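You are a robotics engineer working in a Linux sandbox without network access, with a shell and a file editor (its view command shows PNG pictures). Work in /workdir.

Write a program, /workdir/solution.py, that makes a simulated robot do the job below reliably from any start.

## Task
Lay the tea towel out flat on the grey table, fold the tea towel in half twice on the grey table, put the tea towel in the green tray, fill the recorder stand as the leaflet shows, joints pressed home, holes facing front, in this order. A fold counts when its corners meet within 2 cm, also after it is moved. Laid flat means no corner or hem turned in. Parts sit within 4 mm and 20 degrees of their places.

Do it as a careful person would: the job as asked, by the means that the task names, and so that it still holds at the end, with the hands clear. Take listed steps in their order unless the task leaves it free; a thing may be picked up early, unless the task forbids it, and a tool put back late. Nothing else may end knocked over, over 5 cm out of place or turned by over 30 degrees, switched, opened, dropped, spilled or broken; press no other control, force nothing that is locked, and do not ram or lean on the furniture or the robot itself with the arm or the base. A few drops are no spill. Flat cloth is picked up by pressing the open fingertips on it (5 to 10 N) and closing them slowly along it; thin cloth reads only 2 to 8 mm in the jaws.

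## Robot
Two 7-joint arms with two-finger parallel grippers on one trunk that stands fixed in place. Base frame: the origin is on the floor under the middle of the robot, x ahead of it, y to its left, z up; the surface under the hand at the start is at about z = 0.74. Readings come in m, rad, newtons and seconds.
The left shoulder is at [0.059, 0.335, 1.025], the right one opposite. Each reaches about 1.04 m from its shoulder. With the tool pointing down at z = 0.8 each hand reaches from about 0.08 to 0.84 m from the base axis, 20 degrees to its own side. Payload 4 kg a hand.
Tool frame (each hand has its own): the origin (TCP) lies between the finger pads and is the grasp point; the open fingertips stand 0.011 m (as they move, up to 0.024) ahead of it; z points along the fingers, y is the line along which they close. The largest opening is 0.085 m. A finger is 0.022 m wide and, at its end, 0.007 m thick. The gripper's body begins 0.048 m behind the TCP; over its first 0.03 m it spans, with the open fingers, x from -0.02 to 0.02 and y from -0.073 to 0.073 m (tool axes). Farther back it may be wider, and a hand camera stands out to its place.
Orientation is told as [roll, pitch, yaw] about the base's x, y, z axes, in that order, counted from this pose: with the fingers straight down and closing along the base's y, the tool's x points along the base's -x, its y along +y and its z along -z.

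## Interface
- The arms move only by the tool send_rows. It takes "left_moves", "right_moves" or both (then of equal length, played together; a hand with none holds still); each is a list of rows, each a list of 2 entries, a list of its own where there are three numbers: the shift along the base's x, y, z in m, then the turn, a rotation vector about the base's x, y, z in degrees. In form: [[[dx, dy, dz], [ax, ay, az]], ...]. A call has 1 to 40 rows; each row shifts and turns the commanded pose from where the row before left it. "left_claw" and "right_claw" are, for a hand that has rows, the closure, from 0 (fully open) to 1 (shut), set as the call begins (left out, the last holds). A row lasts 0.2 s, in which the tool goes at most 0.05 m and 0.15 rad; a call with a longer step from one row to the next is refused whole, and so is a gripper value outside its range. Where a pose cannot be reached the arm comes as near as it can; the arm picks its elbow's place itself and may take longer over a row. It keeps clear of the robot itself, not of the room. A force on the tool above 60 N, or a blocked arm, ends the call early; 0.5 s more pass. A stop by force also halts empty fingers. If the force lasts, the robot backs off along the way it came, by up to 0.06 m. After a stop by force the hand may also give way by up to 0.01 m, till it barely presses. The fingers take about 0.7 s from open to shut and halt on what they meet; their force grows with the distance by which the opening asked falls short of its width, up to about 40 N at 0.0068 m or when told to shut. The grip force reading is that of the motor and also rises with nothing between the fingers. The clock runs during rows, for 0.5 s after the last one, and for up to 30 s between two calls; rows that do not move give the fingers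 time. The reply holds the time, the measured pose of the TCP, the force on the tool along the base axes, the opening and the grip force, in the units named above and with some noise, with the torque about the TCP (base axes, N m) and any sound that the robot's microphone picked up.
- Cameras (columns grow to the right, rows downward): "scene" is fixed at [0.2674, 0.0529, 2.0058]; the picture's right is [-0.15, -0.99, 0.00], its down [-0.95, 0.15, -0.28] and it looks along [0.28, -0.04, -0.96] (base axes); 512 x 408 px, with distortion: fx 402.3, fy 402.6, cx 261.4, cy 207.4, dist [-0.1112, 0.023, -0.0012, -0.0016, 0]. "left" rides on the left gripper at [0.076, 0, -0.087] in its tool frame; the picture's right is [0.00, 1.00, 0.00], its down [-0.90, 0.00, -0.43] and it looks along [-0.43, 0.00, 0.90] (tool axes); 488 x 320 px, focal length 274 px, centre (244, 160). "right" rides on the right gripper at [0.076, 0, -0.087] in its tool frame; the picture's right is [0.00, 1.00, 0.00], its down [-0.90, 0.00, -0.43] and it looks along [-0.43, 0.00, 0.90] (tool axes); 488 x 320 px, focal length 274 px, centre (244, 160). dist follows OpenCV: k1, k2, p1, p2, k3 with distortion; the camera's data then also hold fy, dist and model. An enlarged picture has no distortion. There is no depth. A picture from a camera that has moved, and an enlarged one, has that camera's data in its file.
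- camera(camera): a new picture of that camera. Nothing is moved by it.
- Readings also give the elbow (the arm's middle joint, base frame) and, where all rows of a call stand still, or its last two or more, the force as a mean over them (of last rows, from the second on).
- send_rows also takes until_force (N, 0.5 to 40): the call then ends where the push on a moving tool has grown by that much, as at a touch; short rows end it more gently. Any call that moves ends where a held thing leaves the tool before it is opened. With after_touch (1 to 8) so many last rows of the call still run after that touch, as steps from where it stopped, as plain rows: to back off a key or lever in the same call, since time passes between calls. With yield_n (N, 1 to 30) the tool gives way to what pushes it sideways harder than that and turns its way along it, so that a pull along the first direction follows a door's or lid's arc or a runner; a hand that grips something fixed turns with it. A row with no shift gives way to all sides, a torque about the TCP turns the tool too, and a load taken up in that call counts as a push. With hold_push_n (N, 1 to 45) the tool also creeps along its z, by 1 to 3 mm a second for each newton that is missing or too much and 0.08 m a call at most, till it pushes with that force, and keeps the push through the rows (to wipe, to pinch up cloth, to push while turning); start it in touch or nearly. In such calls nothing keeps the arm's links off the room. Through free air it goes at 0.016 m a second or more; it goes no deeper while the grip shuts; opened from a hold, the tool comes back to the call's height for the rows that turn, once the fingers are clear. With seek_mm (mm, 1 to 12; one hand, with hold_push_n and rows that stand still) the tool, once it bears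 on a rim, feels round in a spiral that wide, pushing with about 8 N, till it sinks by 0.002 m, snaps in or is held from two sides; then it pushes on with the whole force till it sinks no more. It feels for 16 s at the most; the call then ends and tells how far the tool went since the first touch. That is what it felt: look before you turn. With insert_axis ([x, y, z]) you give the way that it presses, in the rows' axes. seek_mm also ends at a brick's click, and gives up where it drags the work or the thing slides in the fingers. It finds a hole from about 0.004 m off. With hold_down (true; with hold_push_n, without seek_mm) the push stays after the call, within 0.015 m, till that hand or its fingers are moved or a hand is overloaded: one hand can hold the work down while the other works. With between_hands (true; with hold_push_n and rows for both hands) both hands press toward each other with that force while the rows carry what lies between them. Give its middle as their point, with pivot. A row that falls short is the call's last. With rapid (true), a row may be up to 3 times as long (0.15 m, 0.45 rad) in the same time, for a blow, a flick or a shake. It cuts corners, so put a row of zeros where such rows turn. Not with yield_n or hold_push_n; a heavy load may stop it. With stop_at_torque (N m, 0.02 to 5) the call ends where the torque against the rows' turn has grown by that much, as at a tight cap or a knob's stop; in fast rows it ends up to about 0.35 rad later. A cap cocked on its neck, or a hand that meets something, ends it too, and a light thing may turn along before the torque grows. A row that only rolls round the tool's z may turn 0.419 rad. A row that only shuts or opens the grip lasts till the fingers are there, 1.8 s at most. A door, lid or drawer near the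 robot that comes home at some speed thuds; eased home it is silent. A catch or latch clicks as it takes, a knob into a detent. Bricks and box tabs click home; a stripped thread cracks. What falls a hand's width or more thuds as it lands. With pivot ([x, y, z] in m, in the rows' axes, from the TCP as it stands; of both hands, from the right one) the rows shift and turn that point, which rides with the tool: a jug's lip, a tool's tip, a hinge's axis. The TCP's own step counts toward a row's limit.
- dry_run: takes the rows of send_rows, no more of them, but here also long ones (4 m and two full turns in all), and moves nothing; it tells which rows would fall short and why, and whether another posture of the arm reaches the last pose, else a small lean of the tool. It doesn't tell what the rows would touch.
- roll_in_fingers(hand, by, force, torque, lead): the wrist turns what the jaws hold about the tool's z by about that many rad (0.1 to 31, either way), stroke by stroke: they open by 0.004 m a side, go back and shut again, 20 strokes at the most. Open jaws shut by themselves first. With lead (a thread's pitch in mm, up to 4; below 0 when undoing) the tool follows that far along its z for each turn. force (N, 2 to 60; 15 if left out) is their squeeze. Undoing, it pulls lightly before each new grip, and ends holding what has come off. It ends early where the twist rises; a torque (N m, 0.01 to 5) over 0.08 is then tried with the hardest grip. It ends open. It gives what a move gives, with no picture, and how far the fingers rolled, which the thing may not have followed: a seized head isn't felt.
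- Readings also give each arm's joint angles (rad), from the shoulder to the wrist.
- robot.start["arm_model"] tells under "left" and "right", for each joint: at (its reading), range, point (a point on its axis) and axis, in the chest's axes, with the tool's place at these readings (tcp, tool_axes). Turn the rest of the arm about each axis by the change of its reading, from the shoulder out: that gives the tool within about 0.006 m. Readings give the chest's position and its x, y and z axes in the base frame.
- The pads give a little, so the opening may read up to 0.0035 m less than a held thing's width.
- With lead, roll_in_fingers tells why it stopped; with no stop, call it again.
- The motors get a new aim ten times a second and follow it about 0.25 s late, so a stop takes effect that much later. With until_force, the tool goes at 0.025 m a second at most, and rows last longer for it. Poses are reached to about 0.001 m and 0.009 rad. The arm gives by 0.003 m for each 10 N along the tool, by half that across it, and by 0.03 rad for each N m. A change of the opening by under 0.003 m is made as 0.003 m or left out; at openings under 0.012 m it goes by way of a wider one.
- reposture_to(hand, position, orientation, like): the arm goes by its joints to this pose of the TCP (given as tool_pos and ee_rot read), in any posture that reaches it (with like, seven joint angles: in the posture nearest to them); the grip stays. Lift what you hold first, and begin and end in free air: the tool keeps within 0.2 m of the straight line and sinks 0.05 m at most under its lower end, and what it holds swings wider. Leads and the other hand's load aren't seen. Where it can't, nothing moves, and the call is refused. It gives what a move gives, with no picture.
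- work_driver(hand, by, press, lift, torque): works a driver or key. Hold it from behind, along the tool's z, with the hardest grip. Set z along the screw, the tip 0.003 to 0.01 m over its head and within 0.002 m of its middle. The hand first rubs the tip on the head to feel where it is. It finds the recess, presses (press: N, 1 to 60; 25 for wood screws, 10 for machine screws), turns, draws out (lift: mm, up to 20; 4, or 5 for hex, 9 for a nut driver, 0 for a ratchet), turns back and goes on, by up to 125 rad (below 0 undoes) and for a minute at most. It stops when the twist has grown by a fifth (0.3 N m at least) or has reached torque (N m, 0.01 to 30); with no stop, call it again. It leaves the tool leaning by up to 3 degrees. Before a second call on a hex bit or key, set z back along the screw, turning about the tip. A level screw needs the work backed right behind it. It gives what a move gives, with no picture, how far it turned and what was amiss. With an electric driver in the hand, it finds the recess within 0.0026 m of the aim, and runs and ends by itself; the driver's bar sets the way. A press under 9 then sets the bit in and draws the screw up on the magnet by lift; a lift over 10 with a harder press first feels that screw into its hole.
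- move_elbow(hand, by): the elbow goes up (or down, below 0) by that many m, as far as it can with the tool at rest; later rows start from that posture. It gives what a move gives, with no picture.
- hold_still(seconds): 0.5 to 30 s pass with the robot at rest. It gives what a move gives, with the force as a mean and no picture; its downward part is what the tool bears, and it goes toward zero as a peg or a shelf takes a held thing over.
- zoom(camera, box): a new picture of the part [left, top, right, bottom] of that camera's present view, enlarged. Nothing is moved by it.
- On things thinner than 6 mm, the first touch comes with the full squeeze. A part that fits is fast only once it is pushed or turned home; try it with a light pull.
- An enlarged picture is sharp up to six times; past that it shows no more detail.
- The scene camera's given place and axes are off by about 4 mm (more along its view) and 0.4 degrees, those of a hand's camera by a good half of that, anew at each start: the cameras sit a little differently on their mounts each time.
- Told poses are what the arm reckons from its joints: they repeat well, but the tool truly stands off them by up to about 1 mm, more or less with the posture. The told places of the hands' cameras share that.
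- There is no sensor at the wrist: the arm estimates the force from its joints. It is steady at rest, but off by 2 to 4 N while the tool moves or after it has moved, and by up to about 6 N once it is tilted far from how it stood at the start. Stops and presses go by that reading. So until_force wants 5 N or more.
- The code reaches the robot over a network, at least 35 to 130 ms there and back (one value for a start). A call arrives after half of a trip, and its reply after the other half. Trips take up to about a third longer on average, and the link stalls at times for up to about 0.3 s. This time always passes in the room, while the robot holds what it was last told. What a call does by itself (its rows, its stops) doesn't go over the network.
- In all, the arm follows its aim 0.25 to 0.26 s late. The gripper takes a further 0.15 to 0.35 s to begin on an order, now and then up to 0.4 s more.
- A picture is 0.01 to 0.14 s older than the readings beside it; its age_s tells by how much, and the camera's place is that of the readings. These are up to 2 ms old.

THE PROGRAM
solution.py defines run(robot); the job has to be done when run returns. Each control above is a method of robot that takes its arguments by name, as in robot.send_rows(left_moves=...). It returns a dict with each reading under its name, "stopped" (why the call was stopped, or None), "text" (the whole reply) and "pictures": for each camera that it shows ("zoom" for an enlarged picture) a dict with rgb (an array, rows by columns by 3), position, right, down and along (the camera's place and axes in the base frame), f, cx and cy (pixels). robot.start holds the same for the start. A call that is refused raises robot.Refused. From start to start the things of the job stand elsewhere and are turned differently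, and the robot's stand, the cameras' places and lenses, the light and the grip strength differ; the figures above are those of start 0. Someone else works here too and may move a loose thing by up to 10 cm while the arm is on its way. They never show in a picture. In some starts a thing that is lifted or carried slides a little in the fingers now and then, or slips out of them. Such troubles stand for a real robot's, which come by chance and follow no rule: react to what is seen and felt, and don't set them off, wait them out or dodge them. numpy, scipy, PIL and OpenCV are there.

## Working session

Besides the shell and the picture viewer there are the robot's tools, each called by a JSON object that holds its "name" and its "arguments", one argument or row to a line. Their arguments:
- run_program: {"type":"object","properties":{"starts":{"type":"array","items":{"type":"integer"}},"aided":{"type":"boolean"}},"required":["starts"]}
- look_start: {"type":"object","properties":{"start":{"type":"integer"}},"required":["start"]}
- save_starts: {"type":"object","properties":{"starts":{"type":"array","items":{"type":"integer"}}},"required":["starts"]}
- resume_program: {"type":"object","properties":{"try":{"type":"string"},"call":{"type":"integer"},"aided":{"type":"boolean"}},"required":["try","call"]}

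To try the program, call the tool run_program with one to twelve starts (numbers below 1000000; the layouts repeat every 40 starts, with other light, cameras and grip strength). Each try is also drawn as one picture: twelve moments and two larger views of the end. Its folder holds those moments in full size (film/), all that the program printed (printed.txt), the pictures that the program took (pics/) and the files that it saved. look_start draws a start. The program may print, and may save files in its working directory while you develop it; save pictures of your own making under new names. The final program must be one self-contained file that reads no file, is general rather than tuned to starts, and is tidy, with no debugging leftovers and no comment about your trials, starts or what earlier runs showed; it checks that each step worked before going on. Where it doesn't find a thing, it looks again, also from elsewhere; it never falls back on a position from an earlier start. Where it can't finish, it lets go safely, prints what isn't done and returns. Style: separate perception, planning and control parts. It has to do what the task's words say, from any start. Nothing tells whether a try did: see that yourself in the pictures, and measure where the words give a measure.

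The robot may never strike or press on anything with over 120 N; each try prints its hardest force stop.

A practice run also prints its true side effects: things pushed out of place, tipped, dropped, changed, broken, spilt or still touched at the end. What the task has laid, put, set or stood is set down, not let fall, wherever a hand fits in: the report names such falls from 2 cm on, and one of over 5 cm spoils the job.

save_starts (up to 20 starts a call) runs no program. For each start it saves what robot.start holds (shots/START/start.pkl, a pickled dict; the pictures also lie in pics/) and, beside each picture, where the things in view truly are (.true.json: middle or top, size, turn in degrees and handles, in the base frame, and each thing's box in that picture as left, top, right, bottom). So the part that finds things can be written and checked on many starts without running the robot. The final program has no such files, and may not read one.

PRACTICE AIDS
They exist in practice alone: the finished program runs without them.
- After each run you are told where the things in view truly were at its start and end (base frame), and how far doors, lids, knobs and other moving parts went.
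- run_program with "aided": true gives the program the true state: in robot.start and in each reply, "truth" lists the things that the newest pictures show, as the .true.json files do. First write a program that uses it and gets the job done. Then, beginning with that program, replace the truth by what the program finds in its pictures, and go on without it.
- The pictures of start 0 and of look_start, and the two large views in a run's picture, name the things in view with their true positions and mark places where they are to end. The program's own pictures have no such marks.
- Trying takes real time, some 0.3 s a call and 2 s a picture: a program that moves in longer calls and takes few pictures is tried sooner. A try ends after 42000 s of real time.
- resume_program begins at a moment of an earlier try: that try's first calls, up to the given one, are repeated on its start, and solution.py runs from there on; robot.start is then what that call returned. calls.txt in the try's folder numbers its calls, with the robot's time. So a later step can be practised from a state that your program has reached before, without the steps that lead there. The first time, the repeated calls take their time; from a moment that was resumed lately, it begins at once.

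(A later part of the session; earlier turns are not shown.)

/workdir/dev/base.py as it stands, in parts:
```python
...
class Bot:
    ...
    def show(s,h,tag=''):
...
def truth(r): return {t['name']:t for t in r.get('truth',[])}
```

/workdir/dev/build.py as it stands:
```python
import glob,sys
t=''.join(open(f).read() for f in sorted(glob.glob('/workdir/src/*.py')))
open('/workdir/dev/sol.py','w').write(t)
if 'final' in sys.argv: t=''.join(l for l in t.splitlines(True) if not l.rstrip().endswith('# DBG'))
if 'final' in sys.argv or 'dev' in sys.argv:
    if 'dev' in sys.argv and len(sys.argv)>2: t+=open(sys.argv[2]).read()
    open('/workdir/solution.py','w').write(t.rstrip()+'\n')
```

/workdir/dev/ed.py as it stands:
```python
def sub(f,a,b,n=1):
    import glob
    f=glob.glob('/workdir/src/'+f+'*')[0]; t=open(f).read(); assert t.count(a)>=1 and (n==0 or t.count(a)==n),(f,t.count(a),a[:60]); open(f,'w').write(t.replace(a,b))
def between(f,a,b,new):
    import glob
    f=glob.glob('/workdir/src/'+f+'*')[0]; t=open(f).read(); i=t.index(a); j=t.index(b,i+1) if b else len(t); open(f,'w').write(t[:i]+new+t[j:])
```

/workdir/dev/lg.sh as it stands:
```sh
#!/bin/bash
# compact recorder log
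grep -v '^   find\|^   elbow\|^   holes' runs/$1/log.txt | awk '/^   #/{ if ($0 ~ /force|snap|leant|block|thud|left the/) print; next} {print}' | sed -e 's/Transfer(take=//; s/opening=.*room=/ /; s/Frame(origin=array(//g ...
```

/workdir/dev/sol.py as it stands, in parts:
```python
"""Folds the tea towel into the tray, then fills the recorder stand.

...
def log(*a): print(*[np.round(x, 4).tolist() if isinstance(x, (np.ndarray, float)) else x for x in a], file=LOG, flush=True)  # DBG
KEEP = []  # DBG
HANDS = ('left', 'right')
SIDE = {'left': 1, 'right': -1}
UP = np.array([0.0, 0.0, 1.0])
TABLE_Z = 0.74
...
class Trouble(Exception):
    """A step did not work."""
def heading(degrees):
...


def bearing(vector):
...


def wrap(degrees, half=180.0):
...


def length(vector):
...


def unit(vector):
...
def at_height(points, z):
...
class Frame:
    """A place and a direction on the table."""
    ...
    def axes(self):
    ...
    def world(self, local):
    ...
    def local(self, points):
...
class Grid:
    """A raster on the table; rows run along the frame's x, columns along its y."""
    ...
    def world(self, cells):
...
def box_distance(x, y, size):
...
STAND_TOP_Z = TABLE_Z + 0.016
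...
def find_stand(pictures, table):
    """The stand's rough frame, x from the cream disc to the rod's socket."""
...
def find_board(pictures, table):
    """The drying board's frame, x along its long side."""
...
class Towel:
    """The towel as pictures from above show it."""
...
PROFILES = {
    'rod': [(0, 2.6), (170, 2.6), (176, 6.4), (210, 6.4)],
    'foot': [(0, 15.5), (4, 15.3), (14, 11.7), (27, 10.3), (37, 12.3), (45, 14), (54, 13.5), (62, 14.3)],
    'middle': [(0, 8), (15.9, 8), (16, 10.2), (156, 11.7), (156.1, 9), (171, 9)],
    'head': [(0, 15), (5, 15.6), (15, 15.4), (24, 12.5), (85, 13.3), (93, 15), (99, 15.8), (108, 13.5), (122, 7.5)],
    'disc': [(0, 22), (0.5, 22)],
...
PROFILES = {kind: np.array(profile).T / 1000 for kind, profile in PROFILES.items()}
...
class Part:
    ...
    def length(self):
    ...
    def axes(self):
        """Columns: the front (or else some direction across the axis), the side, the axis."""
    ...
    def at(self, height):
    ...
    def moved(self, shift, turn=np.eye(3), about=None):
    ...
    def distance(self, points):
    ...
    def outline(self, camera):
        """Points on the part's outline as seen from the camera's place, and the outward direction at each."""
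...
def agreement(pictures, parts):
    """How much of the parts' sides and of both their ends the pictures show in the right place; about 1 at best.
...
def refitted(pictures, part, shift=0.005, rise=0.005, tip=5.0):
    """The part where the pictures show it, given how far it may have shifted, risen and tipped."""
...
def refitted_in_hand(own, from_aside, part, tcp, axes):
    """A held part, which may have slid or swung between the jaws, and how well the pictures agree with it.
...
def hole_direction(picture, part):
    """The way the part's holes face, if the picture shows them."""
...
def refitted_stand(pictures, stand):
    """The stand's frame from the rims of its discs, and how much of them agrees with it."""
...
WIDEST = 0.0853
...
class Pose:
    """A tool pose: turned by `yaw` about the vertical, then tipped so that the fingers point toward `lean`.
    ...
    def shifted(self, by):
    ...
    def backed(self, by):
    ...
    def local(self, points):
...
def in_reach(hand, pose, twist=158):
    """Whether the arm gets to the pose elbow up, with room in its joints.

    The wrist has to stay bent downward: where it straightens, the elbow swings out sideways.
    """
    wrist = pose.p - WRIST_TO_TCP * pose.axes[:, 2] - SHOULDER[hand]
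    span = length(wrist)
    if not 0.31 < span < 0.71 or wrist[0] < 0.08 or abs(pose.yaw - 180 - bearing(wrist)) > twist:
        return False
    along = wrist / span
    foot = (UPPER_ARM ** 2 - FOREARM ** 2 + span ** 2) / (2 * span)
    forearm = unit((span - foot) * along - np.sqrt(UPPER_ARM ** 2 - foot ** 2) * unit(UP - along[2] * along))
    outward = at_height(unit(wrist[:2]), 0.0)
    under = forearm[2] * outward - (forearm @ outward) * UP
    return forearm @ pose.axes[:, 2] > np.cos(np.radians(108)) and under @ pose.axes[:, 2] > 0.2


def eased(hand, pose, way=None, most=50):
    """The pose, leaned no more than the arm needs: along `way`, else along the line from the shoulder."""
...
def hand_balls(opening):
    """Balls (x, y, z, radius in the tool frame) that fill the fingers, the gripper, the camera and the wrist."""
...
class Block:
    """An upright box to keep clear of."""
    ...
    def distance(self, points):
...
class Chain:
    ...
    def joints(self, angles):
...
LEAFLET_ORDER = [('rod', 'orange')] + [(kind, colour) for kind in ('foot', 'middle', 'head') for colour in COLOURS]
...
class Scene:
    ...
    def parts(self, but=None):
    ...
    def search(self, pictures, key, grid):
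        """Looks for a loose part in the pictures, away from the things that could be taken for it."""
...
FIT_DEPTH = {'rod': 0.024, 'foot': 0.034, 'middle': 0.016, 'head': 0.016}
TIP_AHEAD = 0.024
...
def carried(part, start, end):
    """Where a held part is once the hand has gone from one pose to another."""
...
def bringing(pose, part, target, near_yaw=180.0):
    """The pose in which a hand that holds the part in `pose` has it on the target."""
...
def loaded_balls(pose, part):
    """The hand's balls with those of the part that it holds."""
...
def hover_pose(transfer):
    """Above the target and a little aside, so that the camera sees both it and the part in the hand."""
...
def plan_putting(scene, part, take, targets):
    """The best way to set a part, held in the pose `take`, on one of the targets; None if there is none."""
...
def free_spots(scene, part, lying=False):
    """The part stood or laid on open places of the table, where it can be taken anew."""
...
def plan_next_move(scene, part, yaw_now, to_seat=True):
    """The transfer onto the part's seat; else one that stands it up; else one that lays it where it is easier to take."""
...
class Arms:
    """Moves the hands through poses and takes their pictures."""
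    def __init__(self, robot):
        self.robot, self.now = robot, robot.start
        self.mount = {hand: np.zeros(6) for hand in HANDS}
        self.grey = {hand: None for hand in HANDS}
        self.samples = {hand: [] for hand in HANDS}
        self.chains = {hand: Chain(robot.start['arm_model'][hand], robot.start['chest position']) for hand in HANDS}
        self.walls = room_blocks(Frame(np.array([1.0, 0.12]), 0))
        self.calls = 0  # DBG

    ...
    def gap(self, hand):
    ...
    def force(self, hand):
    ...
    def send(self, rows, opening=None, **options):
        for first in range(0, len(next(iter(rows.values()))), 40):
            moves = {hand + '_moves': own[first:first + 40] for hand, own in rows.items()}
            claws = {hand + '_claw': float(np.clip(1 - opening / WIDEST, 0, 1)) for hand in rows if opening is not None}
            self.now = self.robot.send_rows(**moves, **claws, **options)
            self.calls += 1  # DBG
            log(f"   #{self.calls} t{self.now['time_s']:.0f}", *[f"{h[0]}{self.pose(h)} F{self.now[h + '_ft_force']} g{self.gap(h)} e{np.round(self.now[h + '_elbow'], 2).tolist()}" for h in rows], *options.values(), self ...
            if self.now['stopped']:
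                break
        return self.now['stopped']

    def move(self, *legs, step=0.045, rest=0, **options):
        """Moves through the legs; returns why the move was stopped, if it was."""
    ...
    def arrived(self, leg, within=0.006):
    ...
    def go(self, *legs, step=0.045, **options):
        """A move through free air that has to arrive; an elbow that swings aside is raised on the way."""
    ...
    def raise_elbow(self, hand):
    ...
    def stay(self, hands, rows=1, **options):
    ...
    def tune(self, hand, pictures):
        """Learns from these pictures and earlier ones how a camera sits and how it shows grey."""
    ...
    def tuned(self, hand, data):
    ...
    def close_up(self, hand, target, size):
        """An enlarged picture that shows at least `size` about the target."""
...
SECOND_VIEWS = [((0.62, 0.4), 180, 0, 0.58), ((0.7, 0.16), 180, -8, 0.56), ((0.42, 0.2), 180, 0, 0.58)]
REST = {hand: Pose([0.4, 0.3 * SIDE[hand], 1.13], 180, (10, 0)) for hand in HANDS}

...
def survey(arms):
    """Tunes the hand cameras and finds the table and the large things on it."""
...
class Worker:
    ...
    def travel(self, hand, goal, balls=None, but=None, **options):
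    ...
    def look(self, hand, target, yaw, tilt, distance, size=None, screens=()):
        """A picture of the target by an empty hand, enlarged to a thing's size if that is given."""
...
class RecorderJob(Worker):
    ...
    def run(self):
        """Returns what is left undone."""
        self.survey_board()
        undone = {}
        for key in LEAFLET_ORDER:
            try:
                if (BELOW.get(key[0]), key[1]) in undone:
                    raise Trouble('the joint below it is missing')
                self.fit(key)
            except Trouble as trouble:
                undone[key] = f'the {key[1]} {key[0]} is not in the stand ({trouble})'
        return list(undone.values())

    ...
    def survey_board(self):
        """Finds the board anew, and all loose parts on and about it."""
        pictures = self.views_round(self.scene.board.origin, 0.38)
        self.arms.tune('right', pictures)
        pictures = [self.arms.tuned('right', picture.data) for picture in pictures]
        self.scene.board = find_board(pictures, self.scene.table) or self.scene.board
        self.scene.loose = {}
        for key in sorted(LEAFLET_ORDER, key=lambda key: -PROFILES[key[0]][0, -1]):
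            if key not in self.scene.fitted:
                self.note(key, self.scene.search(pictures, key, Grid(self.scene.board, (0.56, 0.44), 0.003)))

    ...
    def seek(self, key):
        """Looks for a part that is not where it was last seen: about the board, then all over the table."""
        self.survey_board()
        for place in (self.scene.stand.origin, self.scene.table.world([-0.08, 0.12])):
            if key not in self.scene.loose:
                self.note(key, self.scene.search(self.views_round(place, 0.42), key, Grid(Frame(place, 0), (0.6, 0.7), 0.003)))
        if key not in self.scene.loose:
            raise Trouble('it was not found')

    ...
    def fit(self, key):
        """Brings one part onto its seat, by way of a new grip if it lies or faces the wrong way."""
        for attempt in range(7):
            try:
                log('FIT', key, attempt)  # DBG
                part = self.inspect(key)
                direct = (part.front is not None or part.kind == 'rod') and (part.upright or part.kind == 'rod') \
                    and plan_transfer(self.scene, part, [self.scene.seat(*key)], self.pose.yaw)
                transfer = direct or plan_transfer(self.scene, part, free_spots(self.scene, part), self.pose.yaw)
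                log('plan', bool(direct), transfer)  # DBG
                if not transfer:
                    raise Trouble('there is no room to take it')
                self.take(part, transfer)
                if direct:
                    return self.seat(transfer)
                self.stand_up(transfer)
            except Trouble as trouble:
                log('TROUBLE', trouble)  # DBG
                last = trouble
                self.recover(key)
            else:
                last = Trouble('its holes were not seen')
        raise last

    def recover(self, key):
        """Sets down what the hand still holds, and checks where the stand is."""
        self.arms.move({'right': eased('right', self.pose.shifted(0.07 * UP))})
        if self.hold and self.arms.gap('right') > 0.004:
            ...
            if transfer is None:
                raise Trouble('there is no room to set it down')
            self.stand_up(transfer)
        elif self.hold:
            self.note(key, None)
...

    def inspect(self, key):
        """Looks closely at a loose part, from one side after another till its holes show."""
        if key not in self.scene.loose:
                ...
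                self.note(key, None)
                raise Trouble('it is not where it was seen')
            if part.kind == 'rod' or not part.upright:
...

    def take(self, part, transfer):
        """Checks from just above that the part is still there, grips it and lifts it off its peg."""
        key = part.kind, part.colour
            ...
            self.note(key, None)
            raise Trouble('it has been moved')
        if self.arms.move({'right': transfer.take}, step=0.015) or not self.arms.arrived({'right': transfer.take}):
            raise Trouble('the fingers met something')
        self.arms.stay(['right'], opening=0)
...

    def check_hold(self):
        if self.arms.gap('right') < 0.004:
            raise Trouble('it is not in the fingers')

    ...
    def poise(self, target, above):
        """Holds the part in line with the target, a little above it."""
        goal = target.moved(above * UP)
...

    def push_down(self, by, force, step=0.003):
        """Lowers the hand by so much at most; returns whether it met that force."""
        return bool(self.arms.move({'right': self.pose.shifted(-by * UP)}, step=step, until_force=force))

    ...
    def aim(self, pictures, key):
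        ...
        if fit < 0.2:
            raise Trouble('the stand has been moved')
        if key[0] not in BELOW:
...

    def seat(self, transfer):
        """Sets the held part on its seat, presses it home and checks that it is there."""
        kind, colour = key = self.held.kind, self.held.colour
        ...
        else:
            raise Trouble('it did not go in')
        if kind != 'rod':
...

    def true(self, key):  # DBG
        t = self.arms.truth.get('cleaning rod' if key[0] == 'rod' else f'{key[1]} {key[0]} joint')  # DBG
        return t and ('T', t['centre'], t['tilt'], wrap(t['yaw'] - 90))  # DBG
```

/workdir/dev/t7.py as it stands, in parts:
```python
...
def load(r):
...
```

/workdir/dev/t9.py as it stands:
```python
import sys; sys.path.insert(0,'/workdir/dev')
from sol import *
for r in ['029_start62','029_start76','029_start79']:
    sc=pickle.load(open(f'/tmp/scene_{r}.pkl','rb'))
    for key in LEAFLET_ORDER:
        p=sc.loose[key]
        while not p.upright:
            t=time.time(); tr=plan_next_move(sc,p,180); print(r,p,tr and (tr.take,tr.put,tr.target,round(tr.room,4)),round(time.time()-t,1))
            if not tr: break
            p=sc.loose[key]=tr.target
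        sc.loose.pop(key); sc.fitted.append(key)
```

```bash
cd /workdir && cat > src/90_recorder.py <<'E'

PECKS = [np.zeros(2)] + [reach * heading(angle) for reach, count in ((0.002, 6), (0.004, 10))
                         for angle in np.arange(count) * 360 / count]
BELOW = {'middle': 'foot', 'head': 'middle'}
SEEN = 0.3


class RecorderJob(Worker):
    """Fills the stand with the right hand, in the leaflet's order; the left hand only looks on."""

    def __init__(self, arms, scene):
        super().__init__(arms, scene)
        self.hold = None

    @property
    def pose(self):
        return self.arms.pose('right')

    @property
    def held(self):
        part, pose = self.hold
        return carried(part, pose, self.pose)

    def run(self):
        """Returns what is left undone."""
        self.survey_board()
        undone = {}
        for key in LEAFLET_ORDER:
            try:
                if (BELOW.get(key[0]), key[1]) in undone:
                    raise Trouble('the joint below it is missing')
                self.fit(key)
            except Trouble as trouble:
                undone[key] = f'the {key[1]} {key[0]} is not in the stand ({trouble})'
        return list(undone.values())

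    def views_round(self, place, distance):
        pictures = (self.look('right', at_height(place, TABLE_Z + 0.06), yaw, 30, distance) for yaw in (325, 250, 110, 35))
        return [picture for picture in pictures if picture]

    def survey_board(self):
        """Finds the board anew, and all loose parts on and about it."""
        pictures = self.views_round(self.scene.board.origin, 0.38)
        self.arms.tune('right', pictures)
        pictures = [self.arms.tuned('right', picture.data) for picture in pictures]
        self.scene.board = find_board(pictures, self.scene.table) or self.scene.board
        grid = Grid(self.scene.board, (0.56, 0.44), 0.003)
        self.scene.loose = {key: part for key, part in self.scene.loose.items()
                            if box_distance(*grid.frame.local(part.middle), (0.4, 0.3)) > 0}
        for key in sorted(LEAFLET_ORDER, key=lambda key: -PROFILES[key[0]][0, -1]):
            if key not in self.scene.fitted and key not in self.scene.loose:
                self.note(key, self.scene.search(pictures, key, grid))

    def note(self, key, part):
        self.scene.loose.pop(key, None)
        if part:
            self.scene.loose[key] = part

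    def seek(self, key):
        """Looks for a part that is not where it was last seen: about the board, then all over the table."""
        self.survey_board()
        for place in (self.scene.stand.origin, self.scene.table.world([-0.08, 0.12])):
            if key not in self.scene.loose:
                self.note(key, self.scene.search(self.views_round(place, 0.42), key, Grid(Frame(place, 0), (0.6, 0.7), 0.003)))
        if key not in self.scene.loose:
            raise Trouble('it was not found')

    def from_aside(self, part):
        """The left hand's picture of a part over the stand, in a list that is empty if there is no place to look from."""
        picture = self.look('left', part.middle, self.scene.stand.angle + 280, 55, 0.36, part.length + 0.05)
        self.travel('left', REST['left'])
        return [picture] if picture else []

    def find_stand_again(self):
        stand = None
        for yaw in (280, 310):
            picture = not stand and self.look('left', at_height(self.scene.stand.origin, STAND_TOP_Z), yaw, 40, 0.5)
            stand = stand or (picture and find_stand([picture], self.scene.table))
        self.travel('left', REST['left'])
        self.scene.stand = stand or self.scene.stand

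    def fit(self, key):
        """Brings one part onto its seat, by way of new grips if it lies or faces the wrong way."""
        last = Trouble('no grip on it suits its seat')
        for _ in range(7):
            try:
                log('FIT', key)  # DBG
                part = self.inspect(key)
                transfer = plan_next_move(self.scene, part, self.pose.yaw)
                if transfer is None:
                    part = self.inspect(self.neighbour(part))
                    transfer = plan_next_move(self.scene, part, self.pose.yaw, to_seat=False)
                log('plan', transfer)  # DBG
                if transfer is None:
                    raise Trouble('there is no room to take it')
                self.take(part, transfer)
                if transfer.seats:
                    return self.seat(transfer)
                self.set_down(transfer)
            except Trouble as trouble:
                log('TROUBLE', trouble)  # DBG
                last = trouble
                self.recover()
        raise last

    def neighbour(self, part):
        """The loose part that most hems this one in."""
        apart = {key: part.distance(other.base[None])[0] for key, other in self.scene.loose.items() if other is not part}
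        if min(apart.values(), default=1) > 0.15:
            raise Trouble('there is no room to take it')
        return min(apart, key=apart.get)

    def recover(self):
        """Backs off and sets down what the hand still holds."""
        self.arms.move({'right': eased('right', self.pose.shifted(0.07 * UP))})
        if self.hold and self.arms.gap('right') > 0.004:
            spots = free_spots(self.scene, self.held, lying=self.held.axis[2] < 0.5)
            transfer = plan_putting(self.scene, self.held, self.pose, spots)
            if transfer is None:
                raise Trouble('there is no room to set it down')
            self.set_down(transfer)
        elif self.hold:
            self.note((self.held.kind, self.held.colour), None)
        self.hold = None

    def inspect(self, key):
        """Looks closely at a loose part, from one side after another till its holes show."""
        if key not in self.scene.loose:
            self.seek(key)
        part, pictures = self.scene.loose[key], []
        first = bearing(part.axis) + 60 if not part.upright else self.scene.board.angle if part.front is None else bearing(-part.front)
        yaws = [first + turn for turn in (0, 120, 240, 180, 60, 300)]
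        while yaws:
            picture = self.look('right', part.at(0.55 * part.length), yaws.pop(0), 40, 0.2 + part.length / 2,
                                part.length + 0.02, self.scene.parts(key))
            if picture is None:
                continue
            pictures.append(picture)
            part = refitted(pictures, part, 0.002, *((0.0002, 1 if part.kind == 'rod' else 0.1) if part.upright else (0.001, 2)))
            log('inspect', part, agreement([picture], [part]), self.true(key))  # DBG
            if agreement(pictures, [part]) < SEEN:
                if len(pictures) == 1:
                    continue
                self.note(key, None)
                raise Trouble('it is not where it was seen')
            if part.kind == 'rod' or not part.upright:
                yaws = yaws if len(pictures) == 1 else []
                continue
            front = hole_direction(picture, part)
            if front is not None:
                settled = part.front is not None or abs(wrap(bearing(front) - bearing(picture.position - part.base))) < 50
                part, yaws = replace(part, front=front), [] if settled else [bearing(-front)]
        self.note(key, part)
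        return part

    def take(self, part, transfer):
        """Checks from just above that the part is still there, grips it and lifts it off its peg."""
        key = part.kind, part.colour
        self.travel('right', transfer.take.shifted(0.075 * UP), hand_balls(transfer.opening), key, opening=transfer.opening)
        picture = self.arms.close_up('right', part.middle, 0.14)
        fit = agreement([picture], [refitted([picture], part, 0.001, 0.0002, 0.1)])
        log('hover', fit, refitted([picture], part, 0.001, 0.0002, 0.1), self.true(key))  # DBG
        if fit < SEEN / 2:
            self.note(key, None)
            raise Trouble('it has been moved')
        if self.arms.move({'right': transfer.take}, step=0.015) or not self.arms.arrived({'right': transfer.take}):
            raise Trouble('the fingers met something')
        self.arms.stay(['right'], opening=0)
        axis = unit(part.axis - (part.axis @ self.pose.axes[:, 1]) * self.pose.axes[:, 1])
        grip = part.at((self.pose.p - part.base) @ part.axis)
        centred = part.moved(-self.pose.local(grip)[1] * self.pose.axes[:, 1],
                             Rotation.align_vectors([axis], [part.axis])[0].as_matrix(), grip)
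        self.hold = centred, self.pose
        self.check_hold()
        self.arms.go({'right': self.pose.shifted(0.045 * UP)}, step=0.012)
        self.check_hold()

    def check_hold(self):
        if self.arms.gap('right') < 0.004:
            raise Trouble('it is not in the fingers')

    def carry(self, transfer):
        """Brings the part above its target and sees how it sits in the fingers; returns the hand's pictures."""
        self.travel('right', hover_pose(transfer), loaded_balls(self.pose, self.held), (self.held.kind, self.held.colour))
        aside = self.from_aside(self.held) if transfer.seats else []
        pictures = [self.arms.picture('right'), self.arms.close_up('right', self.held.base, 0.09)]
        self.check_hold()
        part, fit = refitted_in_hand(pictures, aside, self.held, self.pose.p, self.pose.axes)
        log('in hand', self.pose.local(part.base) - self.pose.local(self.held.base), fit, len(aside), part, self.true((part.kind, part.colour)))  # DBG
        if fit > SEEN:
            self.hold = part, self.pose
        return pictures

    def poise(self, target, above):
        """Holds the part in line with the target, a little above it."""
        goal = target.moved(above * UP)
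        pose = bringing(self.pose, self.held, goal, self.pose.yaw)
        self.arms.go({'right': pose.shifted(0.004 * UP)}, {'right': pose}, step=0.015)
        for _ in range(3):
            miss = (goal.base - self.held.base)[:2]
            if length(miss) > 0.0005:
                self.arms.move({'right': self.pose.shifted(miss)})

    def push_down(self, by, force, step=0.003):
        """Lowers the hand by so much at most; returns whether it met that force."""
        return bool(self.arms.move({'right': self.pose.shifted(-by * UP)}, step=step, until_force=force))

    def release(self, opening):
        self.arms.stay(['right'], opening=opening)
        self.hold = None
        self.arms.go({'right': self.pose.shifted(0.04 * UP)}, {'right': eased('right', self.pose.shifted(0.075 * UP))}, step=0.02)

    def set_down(self, transfer):
        """Stands or lays the held part on the table."""
        self.carry(replace(transfer, seats=False))
        target = replace(transfer.target, front=None)
        self.poise(target, 0.012)
        self.push_down(0.03, 6, 0.002)
        self.note((target.kind, target.colour), replace(target, base=at_height(self.held.base, target.base[2]), front=self.held.front))
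        self.arms.stay(['right'], opening=transfer.opening + 0.01)
        self.arms.move({'right': self.pose.backed(0.04)}, step=0.02)
        self.release(transfer.opening + 0.01)

    def bring_to_stand(self, transfer):
        """Carries the part above its seat, and after the stand if that has been moved; returns the seat."""
        key = self.held.kind, self.held.colour
        for _ in range(3):
            stand, fit = refitted_stand(self.carry(transfer), self.scene.stand)
            log('stand', stand, fit, self.arms.truth.get('recorder stand', {}).get('centre'))  # DBG
            if fit > SEEN:
                self.scene.stand = stand
                return self.scene.seat(*key)
            self.find_stand_again()
            transfer = plan_putting(self.scene, self.held, self.pose, [self.scene.seat(*key)])
            if transfer is None:
                break
            transfer.seats = True
        raise Trouble('the stand has been moved')

    def seat(self, transfer):
        """Sets the held part on its seat, presses it home and checks that it is there."""
        seat = self.bring_to_stand(transfer)
        rod, depth = seat.kind == 'rod', FIT_DEPTH[seat.kind]
        short = lambda: self.held.base[2] - seat.base[2]
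        self.arms.heard = ''
        for peck in PECKS:
            self.poise(seat.moved(at_height(peck, 0.0)), depth + 0.004)
            met = self.push_down(short() + 0.016, 6 if rod else 16)
            self.check_hold()
            log('short', short())  # DBG
            if not met and short() < -0.012:
                raise Trouble('its seat was not felt')
            if short() < depth - (0.008 if rod else 0.003):
                break
        else:
            raise Trouble('it did not go in')
        if not rod and 'snap' not in self.arms.heard:
            self.push_down(short() + 0.018, 40, 0.002)
            log('short', short())  # DBG
        self.release(transfer.opening)
        self.note((seat.kind, seat.colour), None)
        if self.height_over(seat) > 0.004 or (seat.kind in BELOW and 'snap' not in self.arms.heard):
            self.press_home(seat)
        self.scene.fitted.append((seat.kind, seat.colour))

    def height_over(self, seat):
        """How far above its seat a part stands that has just been let go."""
        pictures = [self.arms.close_up('right', seat.middle, 0.14), *self.from_aside(seat)]
        fits = [refitted(pictures, seat.moved(rise * UP), 0.001, 0.003, 5 if seat.kind == 'rod' else 0.5)
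                for rise in np.arange(0, FIT_DEPTH[seat.kind], 0.01)]
        marks = [max(agreement(own, [part]) for own in (pictures, pictures[:1], pictures[-1:])) for part in fits]
        found = fits[np.argmax([agreement(pictures, [part]) for part in fits])]
        log('seated', found, found.base[2] - seat.base[2], np.array(marks), self.true((seat.kind, seat.colour)))  # DBG
        if max(marks) < SEEN:
            raise Trouble('it is not on its seat')
        return found.base[2] - seat.base[2]

    def press_home(self, seat):
        """Presses on the part's top with the shut fingertips, harder than the grip could."""
        log('PRESS')  # DBG
        self.arms.go({'right': Pose(seat.top + (TIP_AHEAD + FIT_DEPTH[seat.kind] + 0.01) * UP, self.pose.yaw, self.pose.lean)
                      .shifted(-TIP_AHEAD * self.pose.axes[:2, 2])})
        self.arms.stay(['right'], opening=0)
        self.push_down(FIT_DEPTH[seat.kind] + 0.04, 6 if seat.kind == 'rod' else 40, 0.0025)
        self.release(WIDEST)

    def true(self, key):  # DBG
        t = self.arms.truth.get('cleaning rod' if key[0] == 'rod' else f'{key[1]} {key[0]} joint')  # DBG
        return t and ('T', t['centre'], t['tilt'], wrap(t['yaw'] - 90))  # DBG
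E
cat > /tmp/e.py <<'E'
import sys; sys.path.insert(0,'dev')
from ed import *
sub('70_',"        self.calls = 0  # DBG","        self.heard = ''\n        self.calls = 0  # DBG")
sub('70_',"            self.calls += 1  # DBG\n            log(f","            self.heard += str(self.now.get('heard') or '')\n            self.calls += 1  # DBG\n            log(f")
sub('50_',"if not 0.31 < span < 0.71 or wrist[0] < 0.08 or abs(pose.yaw - 180 - bearing(wrist)) > twist:","near_trunk = wrist[0] < 0.08 + 0.2 * max(0, -SIDE[hand] * wrist[1])\n    if near_trunk or not 0.31 < span < 0.71 or abs(pose.yaw - 180 - bearing(wrist)) > twist:")
sub('75_',"REST = {hand: Pose([0.4, 0.3 * SIDE[hand], 1.13], 180, (10, 0)) for hand in HANDS}","REST = {hand: Pose([0.45, 0.4 * SIDE[hand], 1.13], 180 + 90 * SIDE[hand]) for hand in HANDS}")
E
python /tmp/e.py; cat > dev/x1.py <<'E'


def run(robot):
    try:
        arms=Arms(robot); scene,pics=survey(arms)
        tw=Towel(pics,scene.table.world([-.05,0]),.755,.002); (c,sz,an)=cv2.minAreaRect(tw.outline.astype('f4')); scene.heap=Block(Frame(np.array(c),an),np.array(sz)-.02,.78)
        job=RecorderJob(arms,scene); job.travel('left',REST['left'])
        log('RESULT',job.run())
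    except Exception:
        import traceback; log(traceback.format_exc())
    finally: pickle.dump(KEEP,open('views.pkl','wb'))
E
python dev/build.py dev dev/x1.py
```

```text
(no output)
```

{"name": "run_program", "arguments": {
  "starts": [62],
  "aided": true
}}

```text
start 62: the program ran to its end; ended at 322 s after 187 calls; force stops 0; side effects: none; picture: runs/031_start62/film.png
truly, at the start (base frame, m): tea towel middle [0.583, 0.112, 0.76], its own corners [[0.485, 0.049, 0.75], [0.53, 0.103, 0.741], [0.731, 0.066, 0.764], [0.542, 0.217, 0.742]], 27% lying open; grey table top [0.576, 0.053, 0.74], turned -91.0 degrees; towel tray top [0.57, 0.385, 0.744], turned -81.0 degrees; recorder stand middle [0.468, -0.073, 0.765], turned -73.0 degrees; cleaning rod middle [0.563, -0.347, 0.855], turned -94.0 degrees; cream foot joint middle [0.386, -0.254, 0.781], turned 56.0 degrees; red foot joint middle [0.304, -0.336, 0.781], turned -94.0 degrees; blue foot joint middle [0.309, -0.268, 0.781], turned -94.0 degrees; cream middle joint middle [0.432, -0.345, 0.835], turned -94.0 degrees; cream head joint middle [0.5, -0.281, 0.811], turned -94.0 degrees; red middle joint middle [0.496, -0.349, 0.835], turned -94.0 degrees; red head joint middle [0.436, -0.277, 0.811], turned -94.0 degrees; blue middle joint middle [0.564, -0.285, 0.835], turned -94.0 degrees; blue head joint middle [0.383, -0.362, 0.763], turned -50.0 degrees; drying board middle [0.434, -0.311, 0.759], turned -94.0 degrees; leaflet middle [0.77, -0.224, 0.873], turned -85.0 degrees
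truly, at the end (base frame, m): tea towel middle [0.583, 0.112, 0.76], its own corners [[0.485, 0.049, 0.75], [0.53, 0.103, 0.741], [0.731, 0.066, 0.764], [0.542, 0.217, 0.742]], 27% lying open; grey table top [0.576, 0.053, 0.74], turned -91.0 degrees; towel tray top [0.57, 0.385, 0.744], turned -81.0 degrees; recorder stand middle [0.468, -0.073, 0.765], turned -73.0 degrees; cleaning rod middle [0.471, -0.148, 0.745], turned -60.0 degrees; cream foot joint middle [0.463, -0.451, 0.771], turned 55.0 degrees; red foot joint middle [0.439, -0.081, 0.787], turned -74.0 degrees; blue foot joint middle [0.511, -0.059, 0.787], turned -74.0 degrees; cream middle joint middle [0.432, -0.344, 0.835], turned -94.0 degrees; cream head joint middle [0.5, -0.281, 0.811], turned -94.0 degrees; red middle joint middle [0.496, -0.349, 0.835], turned -94.0 degrees; red head joint middle [0.436, -0.277, 0.811], turned -94.0 degrees; blue middle joint middle [0.564, -0.285, 0.835], turned -94.0 degrees; blue head joint middle [0.383, -0.362, 0.763], turned -50.0 degrees; green tray middle [0.57, 0.385, 0.755], turned -81.0 degrees
```

```bash
cd /workdir; dev/lg.sh 031_start62 160 | grep -v '^mount\|score' | head -60; tail -12 runs/031_start62/log.txt | cut -c1-200
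```

```text
survey [.5770 .0566]) (-1.0)) [[.5702 .3831]) (9.3135)) [ .7757 -.2132]) angle=5.0) [ .4682 -.0734]) angle=18.0) [ .4370 -.3099]) angle=-4.5)]
FIT ('rod' 'orange')
inspect [orange rod [.5633 -.3469 .8547] tilt 4.2@66 front None] .9875 ('T' [.563 -.347 .855] 4 176.0)
inspect [orange rod [.5637 -.3471 .8546] tilt 4.2@64 front None] .9835 ('T' [.563 -.347 .855] 4 176.0)
plan <[.5666 -.3414 .9494] y80 l2@110> put=<[.5775 -.0384 .956] y80 l6@80>  .014 seats=True)
hover .9347 [orange rod [.5636 -.347 .8546] tilt 4.2@64 front None] ('T' [.563 -.347 .855] 4 176.0)
SHORT {'right': <[.5813 -.0168 1.02] y80 l6@80>} ort by .031 m and .017 rad)
right joints allow a turn about the tool's z of: [.349 -5.585]
chest position: [-.0001 .0001 1.0247]
chest axes: [[1.0 .0 .0] [.0 1.0 .0] [.0 .0 1.0]]
TROUBLE a hand did not get where it was sent
SHORT {'right': <[.3559 .0809 1.0038] y79 l6@79>} bow: [.3349 -.362 1.3419]
right joints allow a turn about the tool's z of: [.524 -6.109]
chest position: [-.0001 .0001 1.0247]
chest axes: [[1.0 .0 .0] [.0 1.0 .0] [.0 .0 1.0]]
FIT ('foot' 'blue')
   #49 t111 r<[.2881 -.2269 1.0078] y301 l6@-10> F[-1.2 2.8 -1.8] g.0848   the arm was blocked (upper arm on something outsi the right upper arm leant on someth
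TROUBLE stopped in row 19 (right hand): the arm was blocked (upper arm on something outside); the commanded pose is now the measured one
   #50 t112 r<[.2869 -.2248 1.0778] y300 l6@-17> F[.0 .4 -1.4] g.0848   the right upper arm leant on something up to 42 N
in hand [.0 .0 .0] .03 0 [orange rod [.3644 .0413 .909] tilt .9@-67 front None] ('T' [.471 -.148 .745] 89 -15.0)
FIT ('foot' 'blue')
   #67 t135 r<[.2204 -.255 1.0341] y355 l4@-18> F[.9 1.0 .3] g.0848   the arm was blocked (upper arm on something outsi the right upper arm leant on something u
TROUBLE stopped in row 1 (right hand): the arm was blocked (upper arm on something outside); the commanded pose is now the measured one
   #68 t136 r<[.2207 -.2521 1.1032] y355 l4@-28> F[1.5 .5 -1.1] g.0848   the right upper arm leant on something up to 58 N
FIT ('foot' 'blue')
inspect [blue foot [.3097 -.2684 .7815] tilt .1@26 front None] .9388 ('T' [.309 -.268 .781] 0 176.0)
plan <[.3106 -.2689 .8074] y327 l12@147> put=<[.512 -.0598 .8129] y348 l12@168>  .014 seats=True)
hover 1.03 [blue foot [.3094 -.2689 .7815] tilt .1@28 front 177] ('T' [.309 -.268 .781] 0 176.0)
in hand [.0011 .0 .0] .7802 1 [blue foot [.5315 -.064 .8615] tilt .2@73 front -162] ('T' [.532 -.064 .861] 0 -164.0)
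stand [ .4679  -.0728]) (17.2488)) .7434 [.468 -.073 .765]
   #100 t173 r<[.5128 -.0595 .8403] y348 l12@168> F[-.8 1.1 -11.8] g.0272 16   F
short .0273
short .0007
seated [blue foot [.511 -.0589 .789] tilt .1@34 front -163] .002 [.3023 .3073 .0907 .1746] ('T' [.511 -.059 .787] 1 -164.0)
FIT ('foot' 'red')
inspect [red foot [.305 -.3367 .7819] tilt .1@34 front None] 1.03 ('T' [.304 -.336 .781] 0 176.0)
plan <[.306 -.3372 .8078] y326 l12@147> put=<[.4403 -.0819 .8129] y347 l12@167>  .014 seats=True)
hover 1.03 [red foot [.3046 -.3369 .7819] tilt .1@36 front 176] ('T' [.304 -.336 .781] 0 176.0)
in hand [.0006 .0 -.0002] .857 1 [red foot [.4601 -.0862 .8606] tilt .6@155 front -163] ('T' [.46 -.086 .859] 0 -164.0)
stand [ .4682 -.0723]) (17.4211)) .6543 [.468 -.073 .765]
   #123 t215 r<[.442 -.0822 .8448] y348 l12@167> F[-.4 -.1 .4] g.0272 16   F
short .0322
   #126 t219 r<[.4426 -.0818 .8448] y348 l13@168> F[-.2 -.1 .1] g.0272 16   F
short .0322
   #131 t224 r<[.4417 -.0808 .845] y347 l12@169> F[-2.0 -.7 .2] g.0272 16   F
short .0324
   #136 t229 r<[.4413 -.0816 .8448] y348 l12@167> F[.6 .4 -.3] g.0272 16   F
short .0322
   #139 t232 r<[.4411 -.0818 .8434] y348 l12@166> F[-.1 1.1 -2.2] g.0272 16   F
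short .0308
   #140 t238 r<[.4412 -.0817 .8137] y348 l12@166> F[.0 2.3 -.4] g.0272 40   F
short .0011
seated [red foot [.4392 -.0811 .789] tilt .0@72 front -163] .002 [.3023 .3073 .0907 .1493] ('T' [.439 -.081 .787] 0 -164.0)
FIT ('foot' 'cream')
inspect [cream foot [.3862 -.254 .7822] tilt .1@10 front None] .9711 ('T' [.386 -.254 .781] 0 -34.0)
inspect [cream foot [.3862 -.2541 .7822] tilt .1@8 front None] .1966 ('T' [.386 -.254 .781] 0 -34.0)
inspect [cream foot [.3862 -.2538 .7821] tilt .1@7 front None] .8969 ('T' [.386 -.254 .781] 0 -34.0)
inspect [cream foot [.3863 -.2539 .7821] tilt .1@7 front None] .6426 ('T' [.386 -.254 .781] 0 -34.0)
inspect [cream foot [.3861 -.254 .782] tilt .1@9 front None] .6337 ('T' [.386 -.254 .781] 0 -34.0)
inspect [cream foot [.3861 -.2539 .782] tilt .1@7 front None] 1.03 ('T' [.386 -.254 .781] 0 -34.0)
    ~~~~~~~~~~~~~~^^^^^^^^^^^^^^^^^^^^^^^^^^^^^^^^^^^^^^^^^^^^^^^^^^^^^^^^^
  File "solution.py", line 1188, in move
    return self.send({hand: rows + [STILL] * rest for hand, rows in self.rows(legs, step).items()}, **options)
                                                                    ~~~~~~~~~^^^^^^^^^^^^
  File "solution.py", line 1166, in rows
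    count = int(max(max(length(leg[h].p - at[h].p) / step, at[h].turn_to(leg[h]) / 8) for h in at)) + 1
                ~~~^^^^^^^^^^^^^^^^^^^^^^^^^^^^^^^^^^^^^^^^^^^^^^^^^^^^^^^^^^^^^^^^^^^^^^^^^^^^^^^
  File "solution.py", line 1166, in <genexpr>
    count = int(max(max(length(leg[h].p - at[h].p) / step, at[h].turn_to(leg[h]) / 8) for h in at)) + 1
                               ^^^^^^^^
AttributeError: 'NoneType' object has no attribute 'p'
```

```bash
cd /workdir && grep -n '' runs/031_start62/log.txt | grep -v '   find' | sed -n '28,66p' | sed 's/0\././g; s/, / /g; s/F\[[^]]*\]//' | cut -c1-150; dev/lg.sh 031_start62 160 | grep -v '^mount\|score' | sed -n '61,72p'; grep holes runs/031_start62/log.txt | tr '\n' ' '
```

```text
38:inspect [orange rod [.5637 -.3471 .8546] tilt 4.2@64 front None] .9835 ('T' [.563 -.347 .855] 4 176.0)
39:plan Transfer(take=<[.5666 -.3414 .9494] y80 l2@110> put=<[.5775 -.0384 .956] y80 l6@80> opening=np.float64(.0268) target=[orange rod [.5776 -.0379
40:   elbow right [.2923 -.427 1.3629]
41:   #33 t84 r<[.5662 -.341 1.0247] y80 l2@104>  g.0268 e[.27 -.42 1.38]  
42:hover .9347 [orange rod [.5636 -.347 .8546] tilt 4.2@64 front None] ('T' [.563 -.347 .855] 4 176.0)
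43:   #35 t86 r<[.5665 -.342 .9492] y80 l2@106>  g.0268 e[.28 -.43 1.37]  
44:   #36 t87 r<[.5664 -.3422 .9493] y80 l2@106>  g.0128 e[.28 -.43 1.37]  
45:   #37 t89 r<[.5669 -.3422 .9947] y80 l2@106>  g.0128 e[.27 -.42 1.38]  
46:   #38 t92 r<[.5783 -.0884 1.1446] y80 l9@60>  g.0128 e[.36 -.34 1.32]  
47:SHORT {'right': <[.5813 -.0168 1.02] y80 l6@80>} ort by .031 m and .017 rad)
48:right joints allow a turn about the tool's z of: [.349 -5.585]
49:chest position: [-.0001 .0001 1.0247]
50:chest axes: [[1.0 .0 .0] [.0 1.0 .0] [.0 .0 1.0]]
51:TROUBLE a hand did not get where it was sent
52:   #39 t93 r<[.5781 -.0897 1.1521] y80 l10@57>  g.0128 e[.36 -.34 1.32]  
53:   #40 t94 r<[.5603 -.0759 1.1523] y79 l10@58>  g.0128 e[.36 -.34 1.32]  
54:   elbow right [.3561 -.3419 1.324]
55:   #42 t96 r<[.5592 -.0755 1.1155] y79 l9@59>  g.0128 e[.36 -.36 1.32]  
56:   elbow right [.3158 -.3391 1.3592]
57:   #44 t99 r<[.5597 -.076 1.0044] y79 l10@59>  g.0128 e[.33 -.36 1.34]  
58:SHORT {'right': <[.3559 .0809 1.0038] y79 l6@79>} bow: [.3349 -.362 1.3419]
59:right joints allow a turn about the tool's z of: [.524 -6.109]
60:chest position: [-.0001 .0001 1.0247]
61:chest axes: [[1.0 .0 .0] [.0 1.0 .0] [.0 .0 1.0]]
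62:FIT ('foot' 'blue')
63:   #45 t100 r<[.5411 -.086 1.0075] y95 l9@57>  g.0848 e[.33 -.38 1.35]  
64:   elbow right [.292 -.3411 1.3761]
65:   #47 t104 r<[.4459 -.138 1.0076] y172 l8@48>  g.0848 e[.26 -.43 1.38]  
66:   elbow right [.1841 -.342 1.427]
67:   #49 t111 r<[.2881 -.2269 1.0078] y301 l6@-10>  g.0848 e[.11 -.48 1.41]   the arm was blocked (upper arm on something outsi the right upper arm l
68:TROUBLE stopped in row 19 (right hand): the arm was blocked (upper arm on something outside); the commanded pose is now the measured one
69:   #50 t112 r<[.2869 -.2248 1.0778] y300 l6@-17>  g.0848 e[.11 -.5 1.41]   the right upper arm leant on something up to 42 N
70:   elbow right [.0261 -.427 1.4331]
71:   #52 t115 r<[.288 -.227 1.0776] y301 l6@-10>  g.0848 e[.03 -.43 1.43]  
72:   elbow right [.0259 -.427 1.4331]
73:   #54 t118 r<[.3643 .0411 1.0038] y301 l5@-58>  g.0848 e[.14 -.15 1.4]  
74:in hand [.0 .0 .0] .03 0 [orange rod [.3644 .0413 .909] tilt .9@-67 front None] ('T' [.471 -.148 .745] 89 -15.0)
75:   #57 t120 r<[.3513 .0619 .9512] y301 l6@-58>  g.0848 e[.14 -.12 1.38]  
76:   #58 t124 r<[.351 .0619 .9208] y301 l6@-58>  g.0848 e[.14 -.11 1.38] 6  
plan <[.3861 -.2539 .808] y190 l0@-173> put=<[.4631 -.4514 .797] y190 l0@0>  .0104 seats=False)
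hover .7977 [cream foot [.3858 -.254 .782] tilt .1@8 front None] ('T' [.386 -.254 .781] 0 -34.0)
in hand [-.0005 -.0 .0] .6624 0 [cream foot [.4403 -.456 .8448] tilt .2@143 front None] ('T' [.44 -.456 .844] 0 -34.0)
   #169 t302 r<[.4631 -.4508 .7979] y190 l0@-24> F[-.2 1.6 .8] g.0284 6   F
FIT ('foot' 'cream')
TROUBLE there is no clear way for the hand
FIT ('foot' 'cream')
TROUBLE there is no clear way for the hand
FIT ('foot' 'cream')
TROUBLE there is no clear way for the hand
FIT ('foot' 'cream')
TROUBLE there is no clear way for the hand
   holes 0.66262925 -2.0    holes 0.6756528 8.0    holes 0.024049044 56.0    holes 0.0 -62.0    holes 0.0 -62.0    holes 0.0 -62.0    holes 0.030850708 28.0    holes 0.07355189 -62.0 
```

View /workdir/runs/031_start62/film.png

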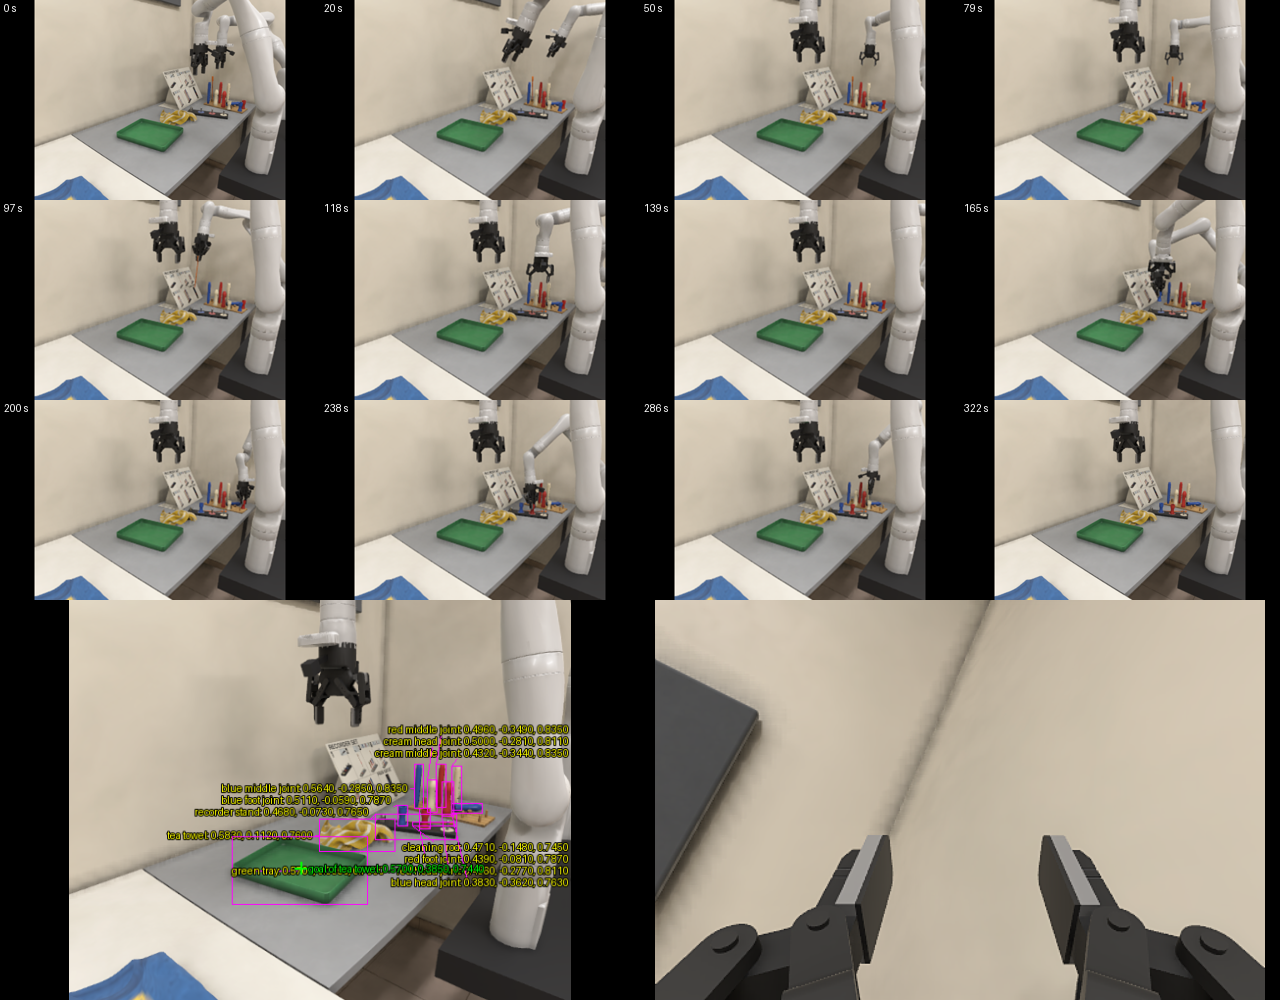

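```bash
cd /workdir && cat > dev/x2.py <<'E'


def run(robot):
    arms=Arms(robot); ch=arms.chains['right']; D=[]
    def leg(p):
        rows=arms.rows([{'right':p}],.045)['right']
        for i in range(0,len(rows),3):
            q=np.array(arms.now['right_joint angles']); a=q.copy()
            for shift,turn in rows[i:i+3]:
              for _ in range(2):
                points, axes = ch.joints(a); J = np.vstack([np.cross(axes, points[7] - points[:7]).T, axes.T]); a += np.linalg.pinv(J, 0.01) @ np.r_[shift, np.radians(turn)] / 2
            arms.send({'right':rows[i:i+3]}); b=np.array(arms.now['right_joint angles']); D.append((q,rows[i:i+3],b))
            log('q',b.round(2),'err',(b-a).round(2),[l for l in arms.now['text'].splitlines() if 'short' in l])
    log(robot.start.get('arm_model',{}).get('right',{}).get('range'))
    try:
        leg(Pose([.567,-.342,1.145],80,heading(30)*4)); leg(Pose([.58,-.017,1.145],80,heading(60)*11)); leg(Pose([.56,-.076,1.0],80,heading(60)*10)); leg(Pose([.356,.08,1.0],79,heading(79)*6))
        leg(Pose([.446,-.138,1.1],172,heading(48)*8)); arms.raise_elbow('right'); leg(Pose([.35,-.19,1.1],250,heading(10)*7))
    finally: pickle.dump(D,open('D.pkl','wb'))
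E
python - <<'E'
import pickle
s=pickle.load(open('/workdir/shots/22/start.pkl','rb')); print(s['arm_model']['right']['range'])
E
sed -i "s/    arms=Arms(robot); ch=/    robot.start.setdefault('arm_model',pickle.load(open('\/workdir\/shots\/22\/start.pkl','rb'))['arm_model']); arms=Arms(robot); ch=/" dev/x2.py; python dev/build.py dev dev/x2.py
```

```text
[[-3.05433, 3.05433], [-2.19911, 2.19911], [-3.05433, 3.05433], [0.03491, 2.53073], [-3.05433, 3.05433], [-2.04204, 2.04204], [-3.05433, 3.05433]]
```

{"name": "resume_program", "arguments": {
  "try": "runs/031_start62",
  "call": 37
}}

```text
start 62: the program ran to its end; ended at 112 s after 18 calls; force stops 0; side effects: recorder rod is still touched; picture: runs/032_start62/film.png
truly, at the start (base frame, m): tea towel middle [0.583, 0.112, 0.76], its own corners [[0.485, 0.049, 0.75], [0.53, 0.103, 0.741], [0.731, 0.066, 0.764], [0.542, 0.217, 0.742]], 27% lying open; grey table top [0.576, 0.053, 0.74], turned -91.0 degrees; towel tray top [0.57, 0.385, 0.744], turned -81.0 degrees; recorder stand middle [0.468, -0.073, 0.765], turned -73.0 degrees; cleaning rod middle [0.563, -0.347, 0.855], turned -94.0 degrees; cream foot joint middle [0.386, -0.254, 0.781], turned 56.0 degrees; red foot joint middle [0.304, -0.336, 0.781], turned -94.0 degrees; blue foot joint middle [0.309, -0.268, 0.781], turned -94.0 degrees; cream middle joint middle [0.432, -0.345, 0.835], turned -94.0 degrees; cream head joint middle [0.5, -0.281, 0.811], turned -94.0 degrees; red middle joint middle [0.496, -0.349, 0.835], turned -94.0 degrees; red head joint middle [0.436, -0.277, 0.811], turned -94.0 degrees; blue middle joint middle [0.564, -0.285, 0.835], turned -94.0 degrees; blue head joint middle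 [0.383, -0.362, 0.763], turned -50.0 degrees; drying board middle [0.434, -0.311, 0.759], turned -94.0 degrees; leaflet middle [0.77, -0.224, 0.873], turned -85.0 degrees
truly, at the end (base frame, m): tea towel middle [0.583, 0.112, 0.76], its own corners [[0.485, 0.049, 0.75], [0.53, 0.103, 0.741], [0.731, 0.066, 0.764], [0.542, 0.217, 0.742]], 27% lying open; grey table top [0.576, 0.053, 0.74], turned -91.0 degrees; towel tray top [0.57, 0.385, 0.744], turned -81.0 degrees; recorder stand middle [0.468, -0.073, 0.765], turned -73.0 degrees; cleaning rod middle [0.364, -0.18, 1.006], turned 77.0 degrees; cream foot joint middle [0.386, -0.254, 0.781], turned 56.0 degrees; red foot joint middle [0.304, -0.336, 0.781], turned -94.0 degrees; blue foot joint middle [0.309, -0.268, 0.781], turned -94.0 degrees; cream middle joint middle [0.432, -0.345, 0.835], turned -94.0 degrees; cream head joint middle [0.5, -0.281, 0.811], turned -94.0 degrees; red middle joint middle [0.496, -0.349, 0.835], turned -94.0 degrees; red head joint middle [0.436, -0.277, 0.811], turned -94.0 degrees; blue middle joint middle [0.564, -0.285, 0.835], turned -94.0 degrees; blue head joint middle [0.383, -0.362, 0.763], turned -50.0 degrees; drying board middle [0.434, -0.311, 0.759], turned -94.0 degrees; green tray middle [0.57, 0.385, 0.755], turned -81.0 degrees
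```

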